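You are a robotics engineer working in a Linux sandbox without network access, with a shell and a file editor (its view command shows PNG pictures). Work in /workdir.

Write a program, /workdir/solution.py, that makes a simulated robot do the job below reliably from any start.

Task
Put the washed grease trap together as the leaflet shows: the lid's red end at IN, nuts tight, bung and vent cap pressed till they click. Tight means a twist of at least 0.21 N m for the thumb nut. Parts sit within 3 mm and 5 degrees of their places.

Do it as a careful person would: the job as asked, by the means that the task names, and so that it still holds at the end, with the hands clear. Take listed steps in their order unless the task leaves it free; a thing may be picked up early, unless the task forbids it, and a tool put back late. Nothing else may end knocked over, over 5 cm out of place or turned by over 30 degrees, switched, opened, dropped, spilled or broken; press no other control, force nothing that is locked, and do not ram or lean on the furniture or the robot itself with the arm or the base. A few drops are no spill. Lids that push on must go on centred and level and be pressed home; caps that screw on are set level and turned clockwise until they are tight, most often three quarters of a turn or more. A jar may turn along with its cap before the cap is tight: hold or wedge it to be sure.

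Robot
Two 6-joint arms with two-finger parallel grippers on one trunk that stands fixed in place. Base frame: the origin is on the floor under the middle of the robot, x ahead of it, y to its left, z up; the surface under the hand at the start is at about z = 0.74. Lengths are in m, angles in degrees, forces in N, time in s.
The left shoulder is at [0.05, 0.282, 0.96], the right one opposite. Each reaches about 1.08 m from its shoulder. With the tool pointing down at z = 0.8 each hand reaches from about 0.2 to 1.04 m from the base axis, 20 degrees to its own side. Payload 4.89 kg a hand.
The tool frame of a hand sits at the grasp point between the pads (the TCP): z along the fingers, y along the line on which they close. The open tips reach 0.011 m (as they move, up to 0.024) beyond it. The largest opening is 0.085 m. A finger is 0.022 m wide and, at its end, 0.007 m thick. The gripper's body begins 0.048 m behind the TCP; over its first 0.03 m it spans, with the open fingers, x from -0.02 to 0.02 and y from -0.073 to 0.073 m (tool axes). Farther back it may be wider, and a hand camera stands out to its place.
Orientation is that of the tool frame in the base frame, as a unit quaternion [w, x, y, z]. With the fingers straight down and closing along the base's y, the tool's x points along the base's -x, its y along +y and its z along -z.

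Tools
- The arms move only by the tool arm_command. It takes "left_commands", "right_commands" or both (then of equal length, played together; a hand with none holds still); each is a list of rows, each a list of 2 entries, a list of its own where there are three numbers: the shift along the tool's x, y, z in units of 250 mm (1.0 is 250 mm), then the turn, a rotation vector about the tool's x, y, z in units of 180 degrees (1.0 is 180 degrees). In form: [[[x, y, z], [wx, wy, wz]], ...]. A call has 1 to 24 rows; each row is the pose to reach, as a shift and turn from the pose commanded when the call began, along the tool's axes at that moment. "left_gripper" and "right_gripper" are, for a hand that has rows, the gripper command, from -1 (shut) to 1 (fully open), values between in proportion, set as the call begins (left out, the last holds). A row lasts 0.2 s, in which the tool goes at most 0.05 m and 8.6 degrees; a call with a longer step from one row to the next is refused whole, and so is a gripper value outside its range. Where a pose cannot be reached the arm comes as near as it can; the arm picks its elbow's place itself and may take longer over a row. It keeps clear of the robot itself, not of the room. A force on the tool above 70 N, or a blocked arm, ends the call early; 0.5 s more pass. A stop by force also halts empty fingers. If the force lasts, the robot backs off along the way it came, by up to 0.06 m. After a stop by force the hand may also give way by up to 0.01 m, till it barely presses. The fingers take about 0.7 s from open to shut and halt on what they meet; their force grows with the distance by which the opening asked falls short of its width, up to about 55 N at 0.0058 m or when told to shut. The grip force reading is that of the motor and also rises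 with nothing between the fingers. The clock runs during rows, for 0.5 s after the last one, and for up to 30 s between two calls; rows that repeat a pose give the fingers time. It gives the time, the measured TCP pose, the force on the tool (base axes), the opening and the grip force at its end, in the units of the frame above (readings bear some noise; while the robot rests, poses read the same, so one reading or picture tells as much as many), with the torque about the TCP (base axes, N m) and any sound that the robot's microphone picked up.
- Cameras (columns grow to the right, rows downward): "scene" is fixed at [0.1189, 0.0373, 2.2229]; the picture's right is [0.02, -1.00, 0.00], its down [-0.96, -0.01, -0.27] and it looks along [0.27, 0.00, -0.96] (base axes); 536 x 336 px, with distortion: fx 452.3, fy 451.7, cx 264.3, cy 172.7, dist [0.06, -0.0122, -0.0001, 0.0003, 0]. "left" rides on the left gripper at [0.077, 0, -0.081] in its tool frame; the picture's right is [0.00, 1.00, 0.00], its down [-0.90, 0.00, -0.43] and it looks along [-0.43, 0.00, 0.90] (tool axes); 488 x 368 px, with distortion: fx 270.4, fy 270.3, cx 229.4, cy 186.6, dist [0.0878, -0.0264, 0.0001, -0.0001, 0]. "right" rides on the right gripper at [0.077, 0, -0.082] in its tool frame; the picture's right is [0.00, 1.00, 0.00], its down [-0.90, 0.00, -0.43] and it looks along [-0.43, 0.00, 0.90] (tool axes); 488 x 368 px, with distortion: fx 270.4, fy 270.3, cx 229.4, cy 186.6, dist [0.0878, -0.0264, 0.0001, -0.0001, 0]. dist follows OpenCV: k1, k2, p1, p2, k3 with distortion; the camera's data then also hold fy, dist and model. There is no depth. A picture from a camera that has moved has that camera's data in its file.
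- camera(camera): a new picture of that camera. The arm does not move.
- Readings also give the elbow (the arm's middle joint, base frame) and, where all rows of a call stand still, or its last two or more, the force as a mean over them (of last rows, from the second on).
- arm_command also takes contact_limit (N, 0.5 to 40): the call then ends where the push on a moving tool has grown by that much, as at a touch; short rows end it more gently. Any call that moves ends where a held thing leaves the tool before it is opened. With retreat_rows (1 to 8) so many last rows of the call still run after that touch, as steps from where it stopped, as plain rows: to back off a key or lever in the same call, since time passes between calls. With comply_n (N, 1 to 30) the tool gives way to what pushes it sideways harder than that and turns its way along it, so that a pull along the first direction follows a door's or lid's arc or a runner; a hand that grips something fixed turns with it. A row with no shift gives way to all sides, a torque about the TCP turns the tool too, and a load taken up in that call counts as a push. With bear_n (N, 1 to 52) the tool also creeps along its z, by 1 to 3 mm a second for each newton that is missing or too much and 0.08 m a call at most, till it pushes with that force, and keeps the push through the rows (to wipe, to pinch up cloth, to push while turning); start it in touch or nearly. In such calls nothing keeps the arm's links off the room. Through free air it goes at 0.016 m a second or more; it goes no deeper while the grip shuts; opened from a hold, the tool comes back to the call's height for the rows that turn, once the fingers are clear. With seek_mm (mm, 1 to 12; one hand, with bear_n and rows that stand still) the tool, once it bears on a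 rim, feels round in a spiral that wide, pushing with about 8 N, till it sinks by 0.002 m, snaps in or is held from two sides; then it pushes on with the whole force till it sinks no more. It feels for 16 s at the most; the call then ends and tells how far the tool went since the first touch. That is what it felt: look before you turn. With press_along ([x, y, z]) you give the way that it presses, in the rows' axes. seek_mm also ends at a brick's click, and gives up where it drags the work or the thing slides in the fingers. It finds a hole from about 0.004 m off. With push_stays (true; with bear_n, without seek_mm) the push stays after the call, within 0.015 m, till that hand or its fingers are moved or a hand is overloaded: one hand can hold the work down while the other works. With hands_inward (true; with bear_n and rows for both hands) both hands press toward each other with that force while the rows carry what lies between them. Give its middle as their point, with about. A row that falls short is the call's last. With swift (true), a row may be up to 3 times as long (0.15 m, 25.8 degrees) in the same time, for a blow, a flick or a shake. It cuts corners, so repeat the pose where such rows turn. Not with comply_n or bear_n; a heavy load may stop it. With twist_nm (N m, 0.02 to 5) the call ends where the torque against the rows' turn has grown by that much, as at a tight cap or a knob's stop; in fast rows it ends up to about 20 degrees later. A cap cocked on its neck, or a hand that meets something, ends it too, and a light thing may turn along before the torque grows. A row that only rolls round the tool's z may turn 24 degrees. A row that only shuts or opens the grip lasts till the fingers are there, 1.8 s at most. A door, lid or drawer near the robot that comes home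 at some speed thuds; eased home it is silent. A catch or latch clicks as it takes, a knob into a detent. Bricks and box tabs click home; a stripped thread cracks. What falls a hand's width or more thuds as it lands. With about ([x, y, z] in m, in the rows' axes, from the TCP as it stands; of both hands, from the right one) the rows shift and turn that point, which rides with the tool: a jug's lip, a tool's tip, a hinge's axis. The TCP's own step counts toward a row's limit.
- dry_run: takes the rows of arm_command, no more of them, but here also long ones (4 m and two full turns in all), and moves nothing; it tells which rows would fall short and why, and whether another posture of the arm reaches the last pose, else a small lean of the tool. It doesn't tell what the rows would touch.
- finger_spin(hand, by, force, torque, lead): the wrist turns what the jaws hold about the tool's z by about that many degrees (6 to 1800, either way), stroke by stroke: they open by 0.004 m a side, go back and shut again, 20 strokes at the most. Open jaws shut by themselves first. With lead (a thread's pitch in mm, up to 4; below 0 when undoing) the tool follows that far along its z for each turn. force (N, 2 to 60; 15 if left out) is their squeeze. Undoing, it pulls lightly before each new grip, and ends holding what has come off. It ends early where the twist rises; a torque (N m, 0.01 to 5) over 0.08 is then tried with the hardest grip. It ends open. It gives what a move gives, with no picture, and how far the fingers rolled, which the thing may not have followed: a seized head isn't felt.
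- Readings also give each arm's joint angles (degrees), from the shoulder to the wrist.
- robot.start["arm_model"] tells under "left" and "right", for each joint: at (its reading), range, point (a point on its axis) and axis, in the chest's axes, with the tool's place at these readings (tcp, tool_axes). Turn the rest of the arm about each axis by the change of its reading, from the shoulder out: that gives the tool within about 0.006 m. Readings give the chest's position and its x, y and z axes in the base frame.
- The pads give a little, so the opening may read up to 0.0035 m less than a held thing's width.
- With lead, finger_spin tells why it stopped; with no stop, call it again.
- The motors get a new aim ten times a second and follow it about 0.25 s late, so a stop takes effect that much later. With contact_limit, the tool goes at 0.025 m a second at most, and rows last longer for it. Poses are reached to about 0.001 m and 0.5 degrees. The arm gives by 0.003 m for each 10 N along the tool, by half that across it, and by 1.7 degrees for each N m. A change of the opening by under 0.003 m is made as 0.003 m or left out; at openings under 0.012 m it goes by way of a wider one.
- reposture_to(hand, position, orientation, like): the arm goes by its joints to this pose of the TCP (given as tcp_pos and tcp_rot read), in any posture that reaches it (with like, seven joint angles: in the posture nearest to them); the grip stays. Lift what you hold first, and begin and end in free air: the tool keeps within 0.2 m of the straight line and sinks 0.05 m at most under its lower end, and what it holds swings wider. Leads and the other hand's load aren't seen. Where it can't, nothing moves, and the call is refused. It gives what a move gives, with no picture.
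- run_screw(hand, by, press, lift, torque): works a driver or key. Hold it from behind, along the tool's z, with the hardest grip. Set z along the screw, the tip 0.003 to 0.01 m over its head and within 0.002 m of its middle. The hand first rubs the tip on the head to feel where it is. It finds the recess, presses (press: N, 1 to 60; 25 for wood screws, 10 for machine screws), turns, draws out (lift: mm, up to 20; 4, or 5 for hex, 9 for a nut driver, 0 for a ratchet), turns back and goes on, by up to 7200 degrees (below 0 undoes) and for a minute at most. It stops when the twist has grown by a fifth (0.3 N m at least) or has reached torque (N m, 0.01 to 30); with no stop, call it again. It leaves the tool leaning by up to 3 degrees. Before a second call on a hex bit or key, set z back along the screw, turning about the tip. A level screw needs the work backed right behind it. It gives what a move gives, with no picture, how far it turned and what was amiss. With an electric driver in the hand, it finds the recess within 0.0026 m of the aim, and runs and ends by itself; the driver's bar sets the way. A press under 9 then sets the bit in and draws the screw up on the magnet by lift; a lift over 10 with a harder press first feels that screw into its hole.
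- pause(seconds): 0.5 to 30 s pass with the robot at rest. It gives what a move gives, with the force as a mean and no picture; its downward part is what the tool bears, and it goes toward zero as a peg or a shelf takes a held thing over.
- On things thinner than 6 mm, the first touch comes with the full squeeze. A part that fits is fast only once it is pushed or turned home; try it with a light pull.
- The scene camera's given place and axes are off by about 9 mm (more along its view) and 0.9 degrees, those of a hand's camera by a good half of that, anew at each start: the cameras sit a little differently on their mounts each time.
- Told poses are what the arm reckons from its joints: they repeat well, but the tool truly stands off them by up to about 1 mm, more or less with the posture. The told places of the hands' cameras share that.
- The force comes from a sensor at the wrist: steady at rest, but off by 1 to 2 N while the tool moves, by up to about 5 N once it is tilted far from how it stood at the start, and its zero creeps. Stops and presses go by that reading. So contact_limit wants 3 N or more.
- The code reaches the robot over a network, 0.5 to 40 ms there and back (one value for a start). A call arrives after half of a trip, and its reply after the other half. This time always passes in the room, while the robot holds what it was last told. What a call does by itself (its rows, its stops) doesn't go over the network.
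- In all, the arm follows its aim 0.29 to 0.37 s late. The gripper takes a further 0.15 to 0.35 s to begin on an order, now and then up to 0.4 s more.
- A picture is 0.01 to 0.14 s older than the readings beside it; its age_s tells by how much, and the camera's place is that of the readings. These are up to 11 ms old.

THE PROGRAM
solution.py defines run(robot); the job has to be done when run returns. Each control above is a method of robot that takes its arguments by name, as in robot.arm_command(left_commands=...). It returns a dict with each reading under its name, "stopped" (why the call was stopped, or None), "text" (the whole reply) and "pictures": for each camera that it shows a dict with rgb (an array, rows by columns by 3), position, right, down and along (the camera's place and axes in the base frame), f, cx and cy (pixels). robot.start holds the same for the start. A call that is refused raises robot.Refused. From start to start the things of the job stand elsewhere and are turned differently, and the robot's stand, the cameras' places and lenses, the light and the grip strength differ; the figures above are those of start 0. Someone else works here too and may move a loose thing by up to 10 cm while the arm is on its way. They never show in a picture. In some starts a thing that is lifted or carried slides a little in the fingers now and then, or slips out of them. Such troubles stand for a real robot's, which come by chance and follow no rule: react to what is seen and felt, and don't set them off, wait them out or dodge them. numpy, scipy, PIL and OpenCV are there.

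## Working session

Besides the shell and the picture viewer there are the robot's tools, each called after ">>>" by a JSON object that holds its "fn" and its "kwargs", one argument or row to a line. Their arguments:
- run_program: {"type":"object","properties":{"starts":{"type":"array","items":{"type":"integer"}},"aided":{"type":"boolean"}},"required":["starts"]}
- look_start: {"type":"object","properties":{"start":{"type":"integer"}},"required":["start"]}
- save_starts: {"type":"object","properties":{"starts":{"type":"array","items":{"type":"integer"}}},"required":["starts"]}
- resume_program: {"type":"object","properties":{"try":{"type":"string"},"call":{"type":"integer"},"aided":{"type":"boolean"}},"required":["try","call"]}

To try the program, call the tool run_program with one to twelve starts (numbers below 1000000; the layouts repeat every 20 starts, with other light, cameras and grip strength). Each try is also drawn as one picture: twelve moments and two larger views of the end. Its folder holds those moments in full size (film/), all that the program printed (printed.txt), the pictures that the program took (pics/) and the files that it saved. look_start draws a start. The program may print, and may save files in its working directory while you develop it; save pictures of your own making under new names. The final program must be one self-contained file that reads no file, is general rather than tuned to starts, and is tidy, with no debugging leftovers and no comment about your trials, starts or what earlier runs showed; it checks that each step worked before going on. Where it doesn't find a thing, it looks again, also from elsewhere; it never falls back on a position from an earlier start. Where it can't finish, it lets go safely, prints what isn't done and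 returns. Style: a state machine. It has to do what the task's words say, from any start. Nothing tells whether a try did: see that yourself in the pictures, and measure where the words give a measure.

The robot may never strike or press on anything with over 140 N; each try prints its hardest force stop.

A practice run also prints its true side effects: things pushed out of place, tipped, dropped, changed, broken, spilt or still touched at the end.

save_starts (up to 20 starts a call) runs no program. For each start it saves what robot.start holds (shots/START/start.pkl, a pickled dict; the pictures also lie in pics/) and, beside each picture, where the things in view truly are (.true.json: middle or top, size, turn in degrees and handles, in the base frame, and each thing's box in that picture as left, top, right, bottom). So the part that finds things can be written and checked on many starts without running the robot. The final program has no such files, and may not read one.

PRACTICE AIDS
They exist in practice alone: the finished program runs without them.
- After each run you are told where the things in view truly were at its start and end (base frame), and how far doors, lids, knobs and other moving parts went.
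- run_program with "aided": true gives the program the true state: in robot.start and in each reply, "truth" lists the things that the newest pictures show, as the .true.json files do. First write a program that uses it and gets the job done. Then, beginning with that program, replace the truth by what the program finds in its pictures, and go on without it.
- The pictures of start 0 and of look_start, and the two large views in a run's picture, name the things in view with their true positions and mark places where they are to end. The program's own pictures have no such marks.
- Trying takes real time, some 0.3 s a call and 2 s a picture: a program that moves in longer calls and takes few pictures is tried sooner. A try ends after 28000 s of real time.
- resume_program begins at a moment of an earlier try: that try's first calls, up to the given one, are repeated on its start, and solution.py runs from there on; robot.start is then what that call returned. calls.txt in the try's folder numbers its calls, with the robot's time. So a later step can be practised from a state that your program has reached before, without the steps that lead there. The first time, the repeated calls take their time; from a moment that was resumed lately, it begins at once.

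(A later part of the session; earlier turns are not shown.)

```bash
cd /workdir; cat src/50_arm.py
```

```text
# ---------------------------------------------------------------------------------------------
# Arms
# ---------------------------------------------------------------------------------------------

FULL_OPEN = 0.085
ROW_SHIFT, ROW_TURN, ROWS_PER_CALL = 0.045, 8.0, 24
STIFFNESS = 2500.0
PARKING = {"left": tool_at((0.33, 0.33, 1.47), pitch=15.0), "right": tool_at((0.33, -0.33, 1.47), pitch=15.0)}


class Setback(Exception):
    """A step did not go as planned; the state machine decides how to go on."""


class Lost(Setback):
    """The part is neither in the fingers nor at its seat."""


class Chain:
    """The kinematics of one arm, to judge reach before moving."""

    def __init__(self, model, chest):
        used = [i for i, (low, high) in enumerate(model["range"]) if high > low]
        self.rest = np.array(model["at"])[used]
        self.range = np.array(model["range"])[used]
        self.points = chest(np.array(model["point"])[used])
        self.axes = unit(np.array(model["axis"])[used]) @ chest.R.T
        self.tool = chest @ Frame(model["tcp"], np.array(model["tool_axes"]).T)
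        self.base = self.points[0]
        self.offset = float((self.tool.p - self.base) @ self.axes[1])
        self.wrist_length = float((self.tool.p - self.points[4]) @ self.tool.R[:, 2])
        self.rest_heading = self.heading(self.tool)

    def heading(self, tool):
        """The direction in which the arm points from its base when the tool stands so."""
        dx, dy = (tool.p - self.wrist_length * tool.R[:, 2] - self.base)[:2]
        side = np.clip(self.offset / max(np.hypot(dx, dy), 1e-6), -1.0, 1.0)
        return float(np.degrees(np.arctan2(dy, dx) - np.arcsin(side)))

    def forward(self, joints):
        turns = Rotation.from_rotvec(self.axes * np.radians(joints - self.rest)[:, None]).as_matrix()
        link, points, axes = Frame(), [], []
        for turn, point, axis in zip(turns, self.points, self.axes):
            points.append(link(point))
            axes.append(link.R @ axis)
            link = link @ Frame(point - turn @ point, turn)
        return link @ self.tool, np.array(points), np.array(axes)

    def solve(self, tool):
        """Joint angles for this tool frame in the arm's usual posture, or None."""
        joints = self.rest.copy()
        swing = self.heading(tool) - self.rest_heading
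        joints[0] += swing * np.sign(self.axes[0, 2])
        joints[5] += wrap(tool_angles(tool)[0] - tool_angles(self.tool)[0] - swing) * np.sign(self.axes[5, 2])
        for _ in range(25):
            now, points, axes = self.forward(joints)
            error = np.r_[tool.p - now.p, Rotation.from_matrix(tool.R @ now.R.T).as_rotvec()]
            if np.abs(error).max() < 5e-4:
                joints[5] = wrap(joints[5])
                return joints
            jacobian = np.vstack([np.cross(axes, now.p - points).T, axes.T])
            step = np.linalg.solve(jacobian.T @ jacobian + 1e-5 * np.eye(6), jacobian.T @ error)
            joints += np.degrees(step) * min(1.0, 0.5 / np.abs(step).max())
            joints[2] = max(joints[2], self.range[2, 0])
        return None

    def links(self, tool):
        """Points along the middle of the forearm and of the wrist's links, or None out of reach."""
        joints = self.solve(tool)
        if joints is None:
            return None
        elbow, first, second = self.forward(joints)[1][2:5]
        third = tool.p - self.wrist_length * tool.R[:, 2]
        return np.vstack([np.linspace(elbow, first, 12), np.linspace(first + 0.15 * (first - second), second, 6),
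                          np.linspace(second, third, 4)])

    def margin(self, tool):
        """How many degrees the nearest joint is from its end or from a stretched or aligned posture."""
        joints = self.solve(tool)
        if joints is None:
            return -1.0
        to_end = np.minimum(joints - self.range[:, 0], self.range[:, 1] - joints)
        to_end[2] = min(to_end[2], joints[2] - 12.0)
        to_end[4] = min(joints[4] - 25.0, 155.0 - joints[4])
        return float(to_end.min())


class Arm:
    """One arm with its gripper and camera. `tool` is the pose that it was last told to hold."""

    def __init__(self, robot, name, chest):
        self.robot, self.name = robot, name
        self.chain = Chain(robot.start["arm_model"][name], chest)
        self.reading = robot.start
        self.tool = self.measured
        self.camera_in_tool = self.tool.inv() @ View.told_place(robot.start["pictures"][name])
        self.mount = np.zeros(6)
        self.sounds = ""
        self.holding = False

    @property
    def measured(self):
        w, x, y, z = self.reading[f"{self.name}_tcp_rot"]
        return Frame(self.reading[f"{self.name}_tcp_pos"], Rotation.from_quat([x, y, z, w]).as_matrix())

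    @property
    def width(self):
        return self.reading[f"{self.name}_width"]

    @property
    def load(self):
        """The force on the tool and the torque about the TCP."""
        return np.array([self.reading[f"{self.name}_contact_force"], self.reading[f"{self.name}_wrist_torque"]])

    def take_in(self, reading):
        self.reading = reading
        self.sounds += f" {reading.get('heard', '')}"

    def path(self, start, goal, step=ROW_SHIFT, turn=ROW_TURN):
        """Poses along a straight line that turn the way the wrist has room for."""
        ends = []
        for tool in (start, goal):
            angles = tool_angles(tool)
            heading = self.chain.heading(tool)
            angles[0] = heading + wrap(angles[0] - heading)
            ends.append(angles)
        change = ends[1] - ends[0]
        if abs(wrap(change[0])) < 3.0:
            change[0] = wrap(change[0])
        count = int(np.ceil(max(np.linalg.norm(goal.p - start.p) / step, np.linalg.norm(change) / turn, 1.0)))
        return [tool_at(start.p + (goal.p - start.p) * k / count, *(ends[0] + change * k / count))
                for k in range(1, count + 1)]

    def route(self, goals, step=ROW_SHIFT, turn=ROW_TURN):
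        poses = [self.tool]
        for goal in goals:
            poses += self.path(poses[-1], goal, step, turn)
        return poses[1:]

    def rows(self, poses):
        steps = [self.tool.inv() @ pose for pose in poses]
        return [[(step.p / 0.25).tolist(), (Rotation.from_matrix(step.R).as_rotvec() / np.pi).tolist()]
                for step in steps]

    def follow(self, poses, opening=None, lag=0.012, **options):
        """Plays the poses, and tells whether the touch asked for ended them.

        An arm that lags, or that only loses touch with what its finger tips pressed, goes on once.
        """
        if opening is not None:
            options[f"{self.name}_gripper"] = float(np.clip(2.0 * opening / FULL_OPEN - 1.0, -1.0, 1.0))
            self.holding = False
        resumed = False
        while poses:
            part, poses = poses[:ROWS_PER_CALL], poses[ROWS_PER_CALL:]
            self.take_in(self.robot.arm_command(**{f"{self.name}_commands": self.rows(part)}, **options))
            stop = self.reading["stopped"] or ""
            misses = [np.linalg.norm(self.measured.p - pose.p) for pose in part]
            if not stop and misses[-1] < lag:
                self.tool = part[-1]
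                continue
            self.tool = self.measured
            if "as much as was asked" in stop:
                return True
            if "left the tool" in stop and self.holding:
                raise Lost("it slipped out of the fingers")
            if resumed or np.linalg.norm(self.load[0]) > 12.0 or stop and "left the tool" not in stop:
                raise Setback(stop or f"the {self.name} arm fell short of its aim")
            nearest = int(np.argmin(misses))
            poses, resumed = self.route([part[nearest]]) + part[nearest + 1:] + poses, True
        return False

    def move(self, *goals, step=ROW_SHIFT, turn=ROW_TURN, opening=None):
        self.follow(self.route(goals, step, turn), opening)

    def reach(self, *goals, within=0.002, step=ROW_SHIFT, turn=ROW_TURN, opening=None):
        """Moves, comes to rest and makes up for what is missing to the last goal."""
        goal = goals[-1]
        self.follow(self.route(goals, step, turn) + [goal] * 2, opening)
        for _ in range(3):
            if self.distance_to(goal) < within:
                return
            self.tool = self.measured
            self.follow(self.route([goal]) + [goal] * 2)
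        if self.distance_to(goal) > 0.006:
            raise Setback(f"the {self.name} arm can't hold the pose")

    def distance_to(self, goal):
        miss = goal.inv() @ self.measured
        return max(np.linalg.norm(miss.p), 0.15 * Rotation.from_matrix(miss.R).magnitude())

    def feel_down(self, z, limit, step=ROW_SHIFT):
        """Goes straight down to this height of the TCP; tells whether a touch ended it earlier."""
        return self.follow(self.route([self.tool.at_height(z)], step), contact_limit=limit)

    def ease_to(self, goal):
        """Goes slowly through what should be free air, and stops if it is not."""
        if self.distance_to(goal) > 0.002 and all(self.follow(self.route([goal]), contact_limit=6.0) for _ in range(2)):
            raise Setback("the hand met something on its way")

    def descend(self, z):
        self.ease_to(self.tool.at_height(min(z, self.tool.p[2])))

    def press(self, force, free, lowest):
        """Pushes straight down until the load is `force` over `free`, a catch snaps or the TCP is low enough.

        It goes by short steps, and gives way to the side load that the arm's own give builds up.
        """
        for _ in range(36):
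            load = (self.load - free)[0]
            side = np.sign(load[:2]) * np.maximum(np.abs(load[:2]) - 1.5, 0.0)
            if load[2] > force - 0.5 and not (force > 20.0 and side.any()):
                return
            if self.measured.p[2] < lowest or "snap" in self.sounds:
                return
            down = np.clip((force - load[2]) / STIFFNESS, 0.0004 if force > load[2] else 0.0, 0.003)
            self.follow([self.tool.shifted((*np.clip(0.4 * side / STIFFNESS, -0.001, 0.001), -down))] * 2, lag=np.inf)

    def back_off(self, gap):
        """Takes the push off what the hand bears on, and rises this far over it."""
        self.move(self.tool.at_height(self.measured.p[2] + gap), step=0.02)

    def set_fingers(self, opening):
        self.follow([self.tool], opening)

    def grasp(self):
        self.set_fingers(0.0)
        self.holding = True

    def rise(self, z, **options):
        if self.tool.p[2] < z:
            self.move(self.tool.at_height(z), **options)

    def spin(self, degrees, torque, lead):
        self.take_in(self.robot.finger_spin(hand=self.name, by=degrees, torque=torque, lead=lead))
        self.tool, self.holding = self.measured, False
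        return self.reading["stopped"]

    def can_follow(self, goals):
        """Asks the robot whether the way through these poses is within reach and clear of itself."""
        poses = self.route(goals, 0.2, 60.0)[:ROWS_PER_CALL]
        answer = self.robot.dry_run(**{f"{self.name}_commands": self.rows(poses)})
        return not any("fall short" in key for key in answer)

    def look(self):
        """A picture from where the hand stands still."""
        picture = self.robot.camera(camera=self.name)["pictures"][self.name]
        return View(picture, self.mount, View.told_place(picture) @ self.camera_in_tool.inv(), self.width)

    def viewpoint(self, target, distance, yaw, pitch=0.0):
        """A tool pose within reach from which the camera sees the target clear of the fingers, or None."""
        sight = rot("y", -13.0)[:, 2]
        heading = self.chain.heading(tool_at(target))
        for lean in range(0, 50, 10):
            tool = tool_at((0.0, 0.0, 0.0), heading + yaw, pitch)
            tool = tool.shifted(-tool(CAMERA_IN_TOOL.p + sight * (distance + 0.002 * lean)))
            tool = Frame(target, rot("z", heading) @ rot("y", -lean) @ rot("z", -heading)) @ tool
            if self.chain.margin(tool) > 8.0:
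                return tool
        return None

    def sightings(self, eye, target):
        """Nearly upright tool frames that have the camera at `eye` and the target in view, clear of the fingers."""
        heading = self.chain.heading(tool_at(eye))
        for yaw, pitch in itertools.product(np.arange(-120.0, 121.0, 30.0), (0.0, 15.0)):
            tool = tool_at(eye, heading + yaw, pitch) @ Frame(-CAMERA_IN_TOOL.p)
            x, y, depth = (tool @ CAMERA_IN_TOOL).local(target)
            if abs(x) < 0.6 * depth and -0.45 * depth < y < -0.02 * depth:
                yield tool
```

```bash
cd /workdir; cat src/60_plan.py
```

```text
# ---------------------------------------------------------------------------------------------
# Choosing a hand and a grip
# ---------------------------------------------------------------------------------------------

PITCHES = (0.0, 10.0, -10.0, 20.0, -20.0, 30.0, -30.0, 40.0, -40.0)
HOVER, RUN_IN = 0.07, 0.06
LINK_RADIUS, CLUTTER = 0.048, 0.05


@dataclass(eq=False)
class Thing:
    kind: Kind
    frame: Frame
    tilt: float = 0.0           # of a fallen part's top towards the frame's x

    def corners(self):
        half_x, half_y, height = self.kind.size
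        return self.frame(box_corners((-half_x, half_x), (-half_y, half_y), (0.0, height)))

    def blocks(self):
        """Boxes that make up the thing, as (middle, half size) in its own frame."""
        half_x, half_y, height = self.kind.size
        if self.kind is LID:
            return [((0.0, 0.0, 0.0), (half_x, half_y, 0.001)), ((0.0, 0.0, height / 2.0), (0.055, 0.008, height / 2.0))]
        if self.kind is not TANK:
            return [((0.0, 0.0, height / 2.0), (half_x, half_y, height / 2.0))]
        blocks = [((-0.155, 0.0, 0.065), (0.015, 0.02, 0.065)), ((0.155, 0.0, 0.02), (0.015, 0.02, 0.02))]
        for side in (1.0, -1.0):
            blocks += [((side * 0.139, 0.0, 0.07), (0.002, 0.086, 0.07)), ((0.0, side * 0.084, 0.07), (0.141, 0.002, 0.07)),
                       ((side * 0.146, 0.0, 0.139), (0.009, 0.103, 0.004)), ((0.0, side * 0.0925, 0.139), (0.155, 0.0105, 0.004))]
        return blocks

    def gap(self, points):
        """The least distance of the points from this thing."""
        local = self.frame.local(points)
        if not self.kind.period:
            local = np.stack([np.hypot(local[:, 0], local[:, 1]), np.zeros(len(local)), local[:, 2]], axis=1)
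        return min(float(np.linalg.norm(np.maximum(np.abs(local - middle) - half, 0.0), axis=1).min())
                   for middle, half in self.blocks())

    def covers(self, point, margin=0.0):
        return bool((np.abs(self.frame.local(point)[:2]) < np.array(self.kind.size[:2]) + margin).all())


@functools.cache
def gripper_points(opening):
    """Points on the fingers, the gripper's body, the wrist and the camera, in the tool frame."""
    bodies = finger_hulls(opening) + [box_corners((-0.056, -0.031), (-0.018, 0.018), (-0.125, -0.085)),
                                      box_corners((0.03, 0.1), (-0.025, 0.025), (-0.12, -0.084))]
    shares = np.linspace(0.0, 1.0, 6)[:, None]
    points = [a + (b - a) * shares for body in bodies for a, b in itertools.combinations(body, 2)]
    points += [circle((0.0, 0.0, -z), 0.04 if z < 0.16 else 0.05, count=24).points for z in np.arange(0.103, 0.3, 0.01)]
    points = np.vstack(points)
    return points[np.unique(np.round(points / 0.004), axis=0, return_index=True)[1]]


def carry_height(kind):
    """The TCP's height at which a held part passes over the studs or the lid; the wide lid clears the leaflet."""
    return TABLE + kind.grip_height + {LID: 0.29, NUT: 0.22, BUNG: 0.22, CAP: 0.22, PIPE: 0.21, HOOD: 0.21}.get(kind, 0.18)


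def link_room(arm, tool, others):
    """The gap between the arm's links and these things, or the low things that nobody keeps track of."""
    links = arm.chain.links(tool)
    if links is None:
        return -np.inf
    return min([links[:, 2].min() - TABLE - CLUTTER] + [thing.gap(links) for thing in others]) - LINK_RADIUS


def backed_off(tool, distance):
    return tool @ Frame((0.0, 0.0, -distance))


def strain(arm, kind, tool, opening, others, run_in=0.0):
    """How awkward it is to come to this tool frame from above, and over the last `run_in` along the fingers.

    It is infinite where it can't be done.
    """
    points, entry = tool(gripper_points(opening)), backed_off(tool, run_in)
    shifts = [entry.p - tool.p + rise * UP for rise in (0.0, 0.015, 0.03, 0.06, 0.1)]
    shifts += [(entry.p - tool.p) * share for share in (0.0, 0.3, 0.6) if run_in]
    near = [thing for thing in others if np.linalg.norm((thing.frame.p - tool.p)[:2]) < 0.3 + max(thing.kind.size[:2])]
    gap = min([thing.gap(points + shift) for thing in near for shift in shifts], default=1.0)
    if gap < 0.004 or points[:, 2].min() < TABLE + 0.0015:
        return np.inf
    margin = min(arm.chain.margin(tool), arm.chain.margin(entry.at_height(max(carry_height(kind), entry.p[2]))))
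    room = link_room(arm, tool, others) if margin >= 4.0 else 0.0
    if room < 0.01:
        return np.inf
    twist = abs(wrap(tool_angles(tool)[0] - arm.chain.heading(tool)))
    return twist / 20.0 + 0.7 * max(18.0 - margin, 0.0) + 1500.0 * max(0.012 - gap, 0.0) + 300.0 * max(0.03 - room, 0.0)


def grip_on(thing, yaw, pitch):
    return tool_at(thing.frame((0.0, 0.0, thing.kind.grip_height)), yaw, pitch)


def turns_of(kind):
    """The turns about its upright axis under which a part counts as the same."""
    return np.arange(0.0, 360.0, kind.period or 15.0)


def best_release(arm, kind, held, seat, others):
    """The least strain and the part's frame for putting the held part at its seat."""
    frames = [seat @ Frame.upright((0.0, 0.0, 0.0), turn) for turn in turns_of(kind)]
    costs = [strain(arm, kind, frame @ held.inv(), kind.release_opening, others) for frame in frames]
    return min(costs), frames[int(np.argmin(costs))]


@dataclass
class Plan:
    cost: float
    arm: Arm
    yaw: float
    pitch: float
    release: Frame              # the part's frame at its seat
    way: list                   # the tool's poses where it takes the part and where it lets go


def plans(arm, thing, seat, others):
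    """The ways in which this arm can take a thing and put it at its seat, with as little pitch as is useful."""
    kind, found = thing.kind, []
    yaws = thing.frame.yaw + kind.grip_turn + np.arange(0.0, 360.0, 180.0 if kind.period else 15.0)
    far = np.linalg.norm((thing.frame.p - arm.chain.base)[:2])
    for pitch in PITCHES:
        if any(plan.cost < 0.8 * abs(pitch) + 4.0 * far for plan in found):
            break
        grips = sorted((strain(arm, kind, grip_on(thing, yaw, pitch), kind.opening, others), yaw) for yaw in yaws)
        for cost, yaw in grips[:2 if kind.period else 1]:
            if np.isfinite(cost):
                upright = thing.frame if kind.period else Frame.upright(thing.frame.p, yaw)
                held = grip_on(thing, yaw, pitch).inv() @ upright
                more, release = best_release(arm, kind, held, seat, others)
                way = [grip_on(thing, yaw, pitch), release @ held.inv()]
                found.append(Plan(cost + more + 0.8 * abs(pitch) + 4.0 * far, arm, yaw, pitch, release, way))
    return [plan for plan in found if np.isfinite(plan.cost)]


@functools.cache
def clamp(kind, tilt, new_tilt, pitch, endwise):
    """Tool frames that hold a small round part at both of its tilts with the pads clear of the ground, or None.

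    The fingers close across the part, or on the two ends of one that lies on its side.
    """
    before, after = kind.body.lying(tilt), kind.body.lying(new_tilt)
    (_, low), (_, high) = kind.body.pieces[0][:2]
    tool, turn = tool_at((0.0, 0.0, 0.0), 90.0 * endwise, pitch), after @ before.inv()
    tip = finger_tip(kind.size[2] if endwise else kind.grip_width)
    band = before(np.linspace(low, high, 10)[:, None] * UP)
    if endwise:
        band = np.linspace(0.5, 1.9, 10)[:, None] * before.p[2] * UP
    shifts = box_corners(np.arange(-0.03, 0.03, 5e-4), (0.0,), np.arange(0.0, 0.03, 5e-4))
    places = band.mean(axis=0) + shifts @ rot("z", 90.0 * endwise).T
    corners = places[:, None] + tool([(-0.011, 0.0, tip), (0.011, 0.0, tip)])
    clear = np.minimum(corners[..., 2], turn(corners)[..., 2]).min(axis=1) > 0.0025
    on_pad = tool.local(band - places[:, None]) - (0.0, 0.0, tip - 0.016)
    covered = (np.abs(on_pad) < (0.0105, 1.0, 0.0155)).all(axis=-1).mean(axis=1) * np.linalg.norm(band[-1] - band[0])
    best = np.argmax(clear * (1.0 + covered - np.linalg.norm(on_pad.mean(axis=1), axis=-1)))
    if not clear[best] or covered[best] < 0.004:
        return None
    return tool.shifted(places[best]), turn @ tool.shifted(places[best])


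@dataclass
class Shift:
    """A way to take a small round part off the table and to set it down elsewhere, perhaps turned over."""
    cost: float
    arm: Arm
    width: float                # of the part between the fingers
    take: Frame
    put: Frame                  # against the part's new place until that is chosen
    result: Thing

    @property
    def opening(self):
        return min(self.width + 0.02, FULL_OPEN)


def takes(arms, thing, new_tilt, others):
    """The ways to take hold of a small round part that allow it to be set down with a new tilt, the easiest first."""
    kind, found = thing.kind, []
    ends = (False, True) if thing.tilt == new_tilt == 90.0 else (False,)
    for side, pitch, endwise in itertools.product((1.0, -1.0), np.arange(-60.0, 50.0, 10.0), ends):
        new_pitch = pitch + side * (thing.tilt - new_tilt)
        tools = clamp(kind, side * thing.tilt, side * new_tilt, pitch, endwise) if -65.0 < new_pitch < 45.0 else None
        if tools is None or side < 0.0 and not (thing.tilt % 180.0 or new_tilt % 180.0):
            continue
        put = Frame.upright((0.0, 0.0, 0.0), 90.0 - 90.0 * side) @ tools[1]
        yaws = (90.0 - 90.0 * side,) if thing.tilt % 180.0 else np.arange(0.0, 360.0, 20.0)
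        for arm, yaw in itertools.product(arms, yaws):
            shift = Shift(0.3 * max(abs(pitch + 5.0), abs(new_pitch + 5.0)) + 10.0 * endwise, arm,
                          kind.size[2] if endwise else kind.grip_width,
                          thing.frame @ Frame.upright((0.0, 0.0, 0.0), yaw) @ tools[0], put, None)
            shift.cost += strain(arm, kind, shift.take, shift.opening, others, RUN_IN)
            found += [shift] * bool(np.isfinite(shift.cost))
    return sorted(found, key=lambda shift: shift.cost)


def next_tilt(tilt):
    return max(tilt - 90.0, 0.0)


def shifts(arms, thing, new_tilt, spots, others):
    """Ways to set a small round part down at a clear spot with a new tilt, so that the work can go on from there."""
    kind = thing.kind

    @functools.cache
    def workable(result):
        return not result.tilt or bool(takes(arms, result, next_tilt(result.tilt), others))

    results = [(cost, Thing(kind, Frame.upright(spot.p, yaw), new_tilt)) for cost, spot in spots
               for yaw in np.arange(0.0, 360.0, 30.0)]
    options = takes(arms, thing, new_tilt, others)
    for _, alike in itertools.islice(itertools.groupby(options, lambda shift: (shift.arm, shift.put.lean)), 8):
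        shift = next(alike)
        costs = [cost + strain(shift.arm, kind, result.frame @ shift.put, shift.opening, others, RUN_IN)
                 for cost, result in results]
        best = (results[k][1] for k in np.argsort(costs)[:24] if np.isfinite(costs[k]) and workable(results[k][1]))
        for result in itertools.islice(best, 2):
            yield replace(shift, put=result.frame @ shift.put, result=result)


def fingertip(pitch, opening):
    """The point of the tool that touches a level top first."""
    return np.array([0.011 * np.sign(pitch), 0.0, finger_tip(opening)])


def touches(arms, kind, point, opening, yaws, others, pitches=PITCHES, offset=fingertip):
    """Arms and tool frames that bring the fingers to a point from above, the easiest first."""
    options = []
    for rank, arm in enumerate(arms):
        least = np.inf
        for pitch in pitches:
            if least < 0.8 * abs(pitch):
                break
            tools = [tool_at(point, yaw, pitch) @ Frame(-offset(pitch, opening)) for yaw in yaws]
            costs = [strain(arm, kind, tool, opening, others) + 0.8 * abs(pitch) for tool in tools]
            options += [(costs[k] + 10.0 * rank, arm, tools[k]) for k in np.argsort(costs)[:2] if np.isfinite(costs[k])]
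            least = min(least, *costs)
    return [(arm, tool) for _, arm, tool in sorted(options, key=lambda option: option[0])]
```

```bash
cd /workdir; sed -n 1,370p src/70_job.py
```

```text
# ---------------------------------------------------------------------------------------------
# The job
# ---------------------------------------------------------------------------------------------

@dataclass(frozen=True)
class Step:
    """One part and its seat. Heights are those of the part's foot in the tank's frame."""
    label: str
    kind: Kind
    seat: tuple
    entry: float                # where a part that is off the mark meets the rim
    inside: float               # once it is this low, it has found its way in
    top: float                  # the height of its top when it is home
    press: float = 0.0          # the most force that it may need to go home
    clicks: bool = False
    press_opening: float = 0.0
    lead_in: float = 0.0        # how far towards OUT it enters, clear of the end wall


STEPS = (
    Step("standpipe on the outlet stub", PIPE, (0.095, 0.0, 0.034), 0.0553, 0.0528, 0.098, 50.0, press_opening=0.029),
    Step("hood on the standpipe", HOOD, (0.095, 0.0, 0.058), 0.098, 0.085, 0.106),
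    Step("weir in the middle slot", WEIR, (0.0, 0.0, 0.004), RIM_TOP, 0.11, 0.134),
    Step("baffle in the slot towards OUT", BAFFLE, (0.045, 0.0, 0.004), RIM_TOP, 0.11, 0.134),
    Step("baffle in the slot towards IN", BAFFLE, (-0.045, 0.0, 0.004), RIM_TOP, 0.11, 0.134),
    Step("basket on its ledges", BASKET, (-0.0998, 0.0, 0.040), RIM_TOP, 0.11, 0.1345, lead_in=0.004),
    Step("lid with its red end at IN", LID, (0.0, 0.0, LID_SEAT), STUD_TOP, 0.151, 0.1895),
    *(Step(f"thumb nut {n} tight", NUT, (x, y, 0.151), STUD_TOP, 0.1545, 0.161) for n, (x, y) in enumerate(STUDS, 1)),
    Step("bung clicked in", BUNG, (-0.1, 0.0, 0.138), 0.1445, 0.1415, 0.159, 50.0, True, 0.02),
    Step("vent cap clicked on", CAP, (0.1, 0.0, 0.145), 0.161, 0.155, 0.170, 50.0, True),
)
NUT_PITCH_MM, NUT_TORQUE = 1.0, 0.3
HEIGHT_TOLERANCE = 0.0027
RESEAT_TURN = 17.0
TRAVEL = 1.0
MOST_SETBACKS, MOST_LEADS, MOST_SHIFTS = 8, 4, 8
SURVEY_POSTS = {"left": (((-0.09, 0.1, 0.59), 0.0), ((-0.19, 0.1, 0.62), -15.0)),
                "right": (((-0.19, -0.32, 0.62), -15.0), ((-0.09, -0.32, 0.59), 0.0))}
SURVEY_SHIFTS = ((0.0, 0.0, 0.0), (-0.02, 0.1, 0.0), (-0.02, -0.1, 0.0), (0.1, 0.0, -0.03))
SLIDES = (0.0, 0.005, 0.01, 0.015)
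HEADROOM, LEAFLET_BEHIND = 0.02, 0.19
SEATED = {HOOD: 0.012, WEIR: 0.018, BAFFLE: 0.018, BASKET: 0.012, LID: 0.005}
PROBE_PATTERN = [np.zeros(3)] + [radius * rot("z", angle)[:, 0] for radius, angles in (
    (0.0014, (0, 180, 90, 270)), (0.0028, (0, 180, 45, 225, 135, 315, 90, 270)), (0.0045, (0, 180))) for angle in angles]


class State(enum.Enum):
    FIND_TANK = enum.auto()
    NEXT_STEP = enum.auto()
    SURVEY = enum.auto()
    EXAMINE = enum.auto()
    STAND_UP = enum.auto()
    APPROACH = enum.auto()
    GRIP = enum.auto()
    CARRY = enum.auto()
    INSERT = enum.auto()
    TIGHTEN = enum.auto()
    CHECK = enum.auto()
    RECOVER = enum.auto()
    INSPECT = enum.auto()
    PUT_BACK = enum.auto()
    WITHDRAW = enum.auto()
    END = enum.auto()


class Job:
    """The state machine. Each state is the method of the same name and returns the next state."""

    def __init__(self, robot):
        chest = Frame(robot.start["chest position"], np.array(robot.start["chest axes"]).T)
        self.robot = robot
        self.arms = [Arm(robot, hand, chest) for hand in HANDS]
        self.tank = None            # the tank, once it is found
        self.loose = []             # the parts that wait on the table, as last seen
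        self.leads = []             # places where a part that has gone astray may lie
        self.spots = []             # places where there is room to set a part down
        self.bounds = []            # the wall and the leaflet, which a low or leaning hand must keep off
        self.todo = list(STEPS)
        self.thing = None           # the part in work
        self.plan = None
        self.bad_plans = []         # those that have failed in this step
        self.held = None            # the part's frame in the tool's, while it is in the hand
        self.target = None          # its frame in the tank's when it is home
        self.taken_at = None        # the tool frame at which it was picked off the table
        self.placed = False         # whether it has been let go at its seat
        self.excess = 0.0           # how far it then stood too high
        self.clicked = False
        self.upset = False          # whether anything may have fallen or been knocked over
        self.setbacks = 0
        self.shifts = 0
        self.surveys = 0
        self.failed_state = None

    def run(self):
        state = State.FIND_TANK
        while state is not State.END:
            try:
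                state = getattr(self, state.name.lower())()
            except (Setback, self.robot.Refused) as setback:
                print(f"{self.step.label if self.todo else 'at the end'}: {setback}")
                state = self.after_setback(state, setback)
        for step in self.todo:
            print(f"not done: {step.label}")
        if not self.todo:
            print("the grease trap is put together")

    def after_setback(self, state, setback):
        self.setbacks += 1
        self.upset = self.upset or isinstance(setback, Lost) or state in (State.GRIP, State.STAND_UP)
        if isinstance(setback, Lost):
            self.held, self.placed = None, False
        elif self.plan and not self.placed and "not where" not in str(setback):
            self.bad_plans.append(self.plan)
        if state is State.WITHDRAW:
            return State.END
        if state not in (State.RECOVER, State.PUT_BACK):
            self.failed_state = state
        return State.RECOVER if self.setbacks <= MOST_SETBACKS + 2 else State.WITHDRAW

    @property
    def step(self):
        return self.todo[0]

    @property
    def seat(self):
        return self.tank.frame @ Frame(self.step.seat)

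    @property
    def lid_is_on(self):
        return all(step.kind is not LID for step in self.todo)

    def obstacles(self, but=None):
        on_top = ([Thing(LID, self.tank.frame.raised(LID_SEAT))] if self.lid_is_on
                  else [Thing(STUD, self.tank.frame @ Frame((x, y, 0.0))) for x, y in STUDS])
        return [self.tank] + on_top + [thing for thing in self.loose if thing is not but]

    def use(self, arm):
        """Makes this the working arm; the other one waits out of the way."""
        for other in self.arms:
            if other is not arm:
                self.park(other)
        self.arm = arm
        return arm

    @staticmethod
    def park(arm):
        if np.linalg.norm(arm.tool.p - PARKING[arm.name].p) > 0.02:
            arm.rise(TRAVEL)
            arm.move(PARKING[arm.name])

    def travel(self, goal, height=TRAVEL, opening=None):
        """Takes the empty working hand over everything on the table to a pose."""
        self.arm.rise(TRAVEL)
        self.arm.reach(goal.at_height(max(height, goal.p[2])), opening=opening)
        if goal.p[2] < height:
            self.arm.descend(goal.p[2])
            self.arm.reach(goal)

    def look_from(self, tool):
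        self.travel(tool, TRAVEL + 0.05, FULL_OPEN)
        return self.arm.look()

    def survey_views(self, arm):
        """Wide pictures of this arm's half of the table, from another spot each time round."""
        self.use(arm)
        middle = self.tank.frame.p if self.tank else np.array([0.61, 0.16, TABLE])
        views = []
        for post, pitch in SURVEY_POSTS[arm.name]:
            camera = middle + post + SURVEY_SHIFTS[self.surveys % len(SURVEY_SHIFTS)]
            camera[0] = np.clip(camera[0], 0.27, 0.6)
            views.append(self.look_from(tool_at(camera, 0.0, pitch) @ Frame(-CAMERA_IN_TOOL.p)))
        return views

    def can_do(self, arm, tools, height):
        """Whether this arm can come down to each of the tool frames in turn, with the other one parked."""
        return self.use(arm).can_follow(self.way_through(arm, tools, height)[:-1])

    @staticmethod
    def way_through(arm, tools, height):
        way = [arm.tool.at_height(max(arm.tool.p[2], TRAVEL))]
        for tool in tools:
            way += [tool.at_height(max(height, tool.p[2])), tool, tool.at_height(max(height, tool.p[2]))]
        return way

    def can_dare(self, arm, tools, height):
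        """Like can_do, for poses off the beaten track: the whole arm has to keep off everything on its way."""
        others = self.obstacles() + self.bounds
        for pose in arm.route(self.way_through(arm, tools, height) + [PARKING[arm.name]], 0.06, 15.0):
            gripper = pose(gripper_points(NUT.opening))
            if min(link_room(arm, pose, others), *(bound.gap(gripper) for bound in self.bounds)) < 0.003:
                return False
        return self.can_do(arm, tools, height)

    # -- finding things ---------------------------------------------------------------------------

    def find_tank(self):
        """Finds the tank and, from its rim, how each hand's camera sits on its mount."""
        views = []
        for arm in self.arms:
            arm.mount[:] = 0.0
            wide = self.survey_views(arm)
            if not views:
                places = Search(wide, pixel=0.004).places(TANK, 0.6, 1)
                if not places:
                    self.surveys += 1
                    raise Setback("the tank is not in sight")
                frame = places[0][1]
            frame, close = self.calibrate(arm, frame, wide)
            views += wide + close
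        self.tank = Thing(TANK, frame)
        self.take_stock(views)
        return State.NEXT_STEP

    def calibrate(self, arm, frame, wide):
        tools = [arm.viewpoint(frame((0.0, 0.0, RIM_TOP)), 0.265, yaw, -5.0) for yaw in (-75.0, 0.0, 75.0)]
        close = [self.look_from(tool) for tool in tools if tool]
        slack, mount_slack = leeway(0.01, 0.01, yaw=2.0), leeway(0.006, 0.006, 0.01, 0.7, 0.7, 0.7)
        frame = fit(close + wide, gasket_outline, frame, slack, (30, 22, 16, 11, 7, 5, 3), mount_slack).frame
        ways = [frame @ Frame.upright((0.0, 0.0, 0.0), turn) for turn in (0.0, 180.0)]
        stubs = [fit(close, stub_outline, way, leeway(0.002, 0.002), (4, 3, 2)).score for way in ways]
        frame = ways[int(np.argmax(stubs))]
        frame = fit(close + wide, empty_tank_outline, frame, slack, (4, 3, 2, 2), mount_slack).frame
        agreement = [fit([view], gasket_outline, frame, leeway(1e-4, 1e-4), (2,)).score for view in close]
        if len(close) < 2 or min(agreement) < 0.6 or max(stubs) < min(stubs) + 0.25:
            self.surveys += 1
            raise Setback("the pictures of the tank do not agree")
        return frame, close

    def still_needed(self, kind):
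        return sum(step.kind is kind for step in self.todo)

    def take_stock(self, views):
        """Replaces the list of loose parts by what these views show."""
        self.hide_tank(views)
        search = Search(views)
        self.loose = []
        for kind in (LID, BASKET, RACK, BUNG, HOOD, PIPE, NUT, CAP):
            found = []
            for score, frame in search.places(kind, 0.25, 8 if not kind.period else 2, turn=5.0):
                if any(thing.covers(frame.p, 0.01 * (thing.kind in (TANK, RACK))) for thing in [self.tank] + self.loose):
                    continue
                if kind.outline:
                    fits = sorted((settle_on([view], kind, frame, (4, 3, 2)) for view in views),
                                  key=lambda result: result.score * (result.count > 30))
                    score, frame = score * np.mean([result.score for result in fits[-2:]]), fits[-1].frame
                found.append((score, frame))
            found.sort(key=lambda candidate: -candidate[0])
            wanted = 1 if kind is RACK else self.still_needed(kind)
            self.loose += [Thing(kind, frame) for score, frame in found[:wanted] if score > 0.3]
        middle = self.tank.frame.p
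        self.spots = search.clear_spots(middle)
        self.bounds = [Thing(WALL, Frame((middle[0], search.left_end() + WALL.size[1], TABLE))),
                       Thing(LEAFLET, Frame(middle + (LEAFLET_BEHIND + LEAFLET.size[0], 0.0, 0.0)))]
        if self.still_needed(BAFFLE):
            self.find_plates()
        return search

    def find_plates(self):
        """Looks at the rack from two sides, so that the weir's low shoulders tell it from the baffles."""
        rack = next((thing for thing in self.loose if thing.kind is RACK), None)
        if rack is None:
            return
        target = rack.frame((0.0, 0.0, 0.11))
        arm = self.use(min(self.arms, key=lambda arm: np.linalg.norm(target - arm.chain.base) - 0.15 * (arm is self.arm)))
        swing = 15.0 * (self.surveys % 3 - 1) if self.surveys else 0.0
        tools = [arm.viewpoint(target, 0.27, yaw + swing) for yaw in (-50.0, 50.0)]
        views = [self.look_from(tool) for tool in tools if tool]
        search = Search(views, target[:2] + [[-0.16], [0.16]], 0.0015)
        for kind in (BAFFLE, WEIR):
            fits = [settle_on(views, kind, frame, (4, 3, 2)) for _, frame in search.places(kind, 0.6, 4, turn=1.5)]
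            fits.sort(key=lambda result: -result.score)
            self.loose += [Thing(kind, result.frame) for result in fits[:self.still_needed(kind)] if result.score > 0.7]
        plates = [thing.frame.p[:2] for thing in self.loose if thing.kind in (WEIR, BAFFLE)]
        if len(plates) == 3:
            rack.frame.p[:2] = np.mean(plates, axis=0)
            self.loose = [thing for thing in self.loose if thing.kind is not NUT or not rack.covers(thing.frame.p)]

    def waiting(self):
        return [thing for thing in self.loose if thing.kind is self.step.kind]

    def survey(self):
        """Looks over the whole table again. A small part at a new place may have fallen, so it is only a lead."""
        kind, known = self.step.kind, self.waiting()
        self.surveys += 1
        views = [view for arm in self.near_arms() for view in self.survey_views(arm)]
        self.follow_tank(views)
        on_lid = self.blobs_on_lid(views) if kind.body and self.lid_is_on else []
        search = self.take_stock(views)
        self.leads = []
        if kind.body and (self.upset or not self.waiting()):
            strays = [thing for thing in self.waiting() if not any(old.covers(thing.frame.p) for old in known)]
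            blobs = [frame for frame in search.blobs(kind, TABLE, 12) if self.is_vacant(frame)]
            origin = (self.thing or self.tank).frame.p
            self.leads = sorted([thing.frame for thing in strays] + on_lid + blobs,
                                key=lambda frame: np.linalg.norm(frame.p - origin))[:MOST_LEADS]
            self.loose = [thing for thing in self.loose if thing not in strays]
        return State.EXAMINE

    def is_vacant(self, place):
        """Whether nothing that is known stands at this place of the table."""
        x, y, _ = np.abs(self.tank.frame.local(place.p))
        return ((x > 0.142 or y > 0.087) and (x > 0.178 or y > 0.025)
                and all(thing.gap(place.p[None] + 0.002 * UP) > 0.004 for thing in self.loose + self.bounds))

    def blobs_on_lid(self, views):
        lid = self.tank.frame.raised(LID_SEAT + LID_TOP)
        fitted = [Thing(step.kind, self.tank.frame @ Frame(step.seat)) for step in STEPS
                  if step not in self.todo and step.seat[2] > 0.1 and step.kind.body]
        marks = [Thing(BUNG, lid @ Frame((x, -0.06, 0.0))) for x in (-0.065, 0.065)]
        blobs = Search(views, lid.p[:2] + [[-0.2], [0.2]]).blobs(self.step.kind, lid.p[2])
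        return [frame for frame in blobs
                if self.tank.covers(frame.p) and not any(thing.covers(frame.p) for thing in fitted + marks)]

    def hide_tank(self, views):
        for view in views:
            view.hide(self.tank.frame(box_corners((-0.155, 0.155), (-0.103, 0.103), (0.135, 0.15))))
            view.hide(self.tank.frame(box_corners((-0.14, 0.14), (-0.085, 0.085), (0.0, 0.14))))

    def examine(self):
        """Follows up the leads until there are enough parts: what lies there, and which way up?"""
        kind = self.step.kind
        if not self.leads or len(self.waiting()) >= self.still_needed(kind):
            if not self.waiting():
                raise Setback(f"the {kind.name} is not in sight")
            return State.APPROACH
        place = self.leads.pop(0)
        views = self.close_views(place((0.0, 0.0, 0.6 * kind.size[0])))
        if kind in (PIPE, HOOD):
            self.hide_tank(views)
        blobs = Search(views, place.p[:2] + [[-0.12], [0.12]], 0.002).blobs(kind, place.p[2])
        blobs = [blob for blob in blobs if blob.p[2] > TABLE + 0.01 or self.is_vacant(blob)]
        if blobs and len(views) > 1:
            result, tilt = how_it_lies(views, kind, min(blobs, key=lambda blob: np.linalg.norm(blob.p - place.p)))
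            if result.score > 0.66 and not any(thing.covers(result.frame.p) for thing in self.waiting()):
                self.thing = Thing(kind, result.frame, tilt)
                if tilt:
                    return State.STAND_UP
                self.loose.append(self.thing)
        return State.EXAMINE

    def close_views(self, target):
        """Up to three slanting pictures of a point from different sides, each from as near as there is room."""
        others, views = self.obstacles() + self.bounds, []
        arms = sorted(self.arms, key=lambda arm: np.linalg.norm(target - arm.chain.base))
        sides = [105.0, -105.0, 180.0, 0.0, 60.0, -60.0, 140.0, -140.0]
        for arm in arms:
            for side in list(sides):
                way = rot("z", side + 15.0 * (self.surveys % 3 - 1)) @ rot("y", 35.0) @ UP
                sight = target + np.linspace(0.02, 0.34, 60)[:, None] * way
                if len(views) == 3 or min(thing.gap(sight) for thing in others if not thing.kind.body) < 0.008:
                    continue
                for distance in (0.21, 0.27, 0.34):
                    cost, tool = min(((strain(arm, self.step.kind, tool, FULL_OPEN, others), tool)
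                                      for tool in arm.sightings(target + distance * way, target)),
                                     key=lambda option: option[0], default=(np.inf, None))
                    if cost < 9.0 and self.can_dare(arm, [tool], TRAVEL + 0.05):
                        views.append(self.look_from(tool))
                        sides.remove(side)
                        break
        return views

    def stand_up(self):
        """Turns a fallen part a quarter turn nearer to upright, or else moves a part to where there is more room."""
        self.shifts += 1
        thing, kind = self.thing, self.step.kind
        self.loose = [other for other in self.loose if other is not thing]
        for tilt in sorted({next_tilt(thing.tilt), thing.tilt}) if self.shifts <= MOST_SHIFTS else ():
            for shift in shifts(self.arms, thing, tilt, self.spots, self.obstacles() + self.bounds):
                entries = [backed_off(tool, RUN_IN) for tool in (shift.take, shift.put)]
```

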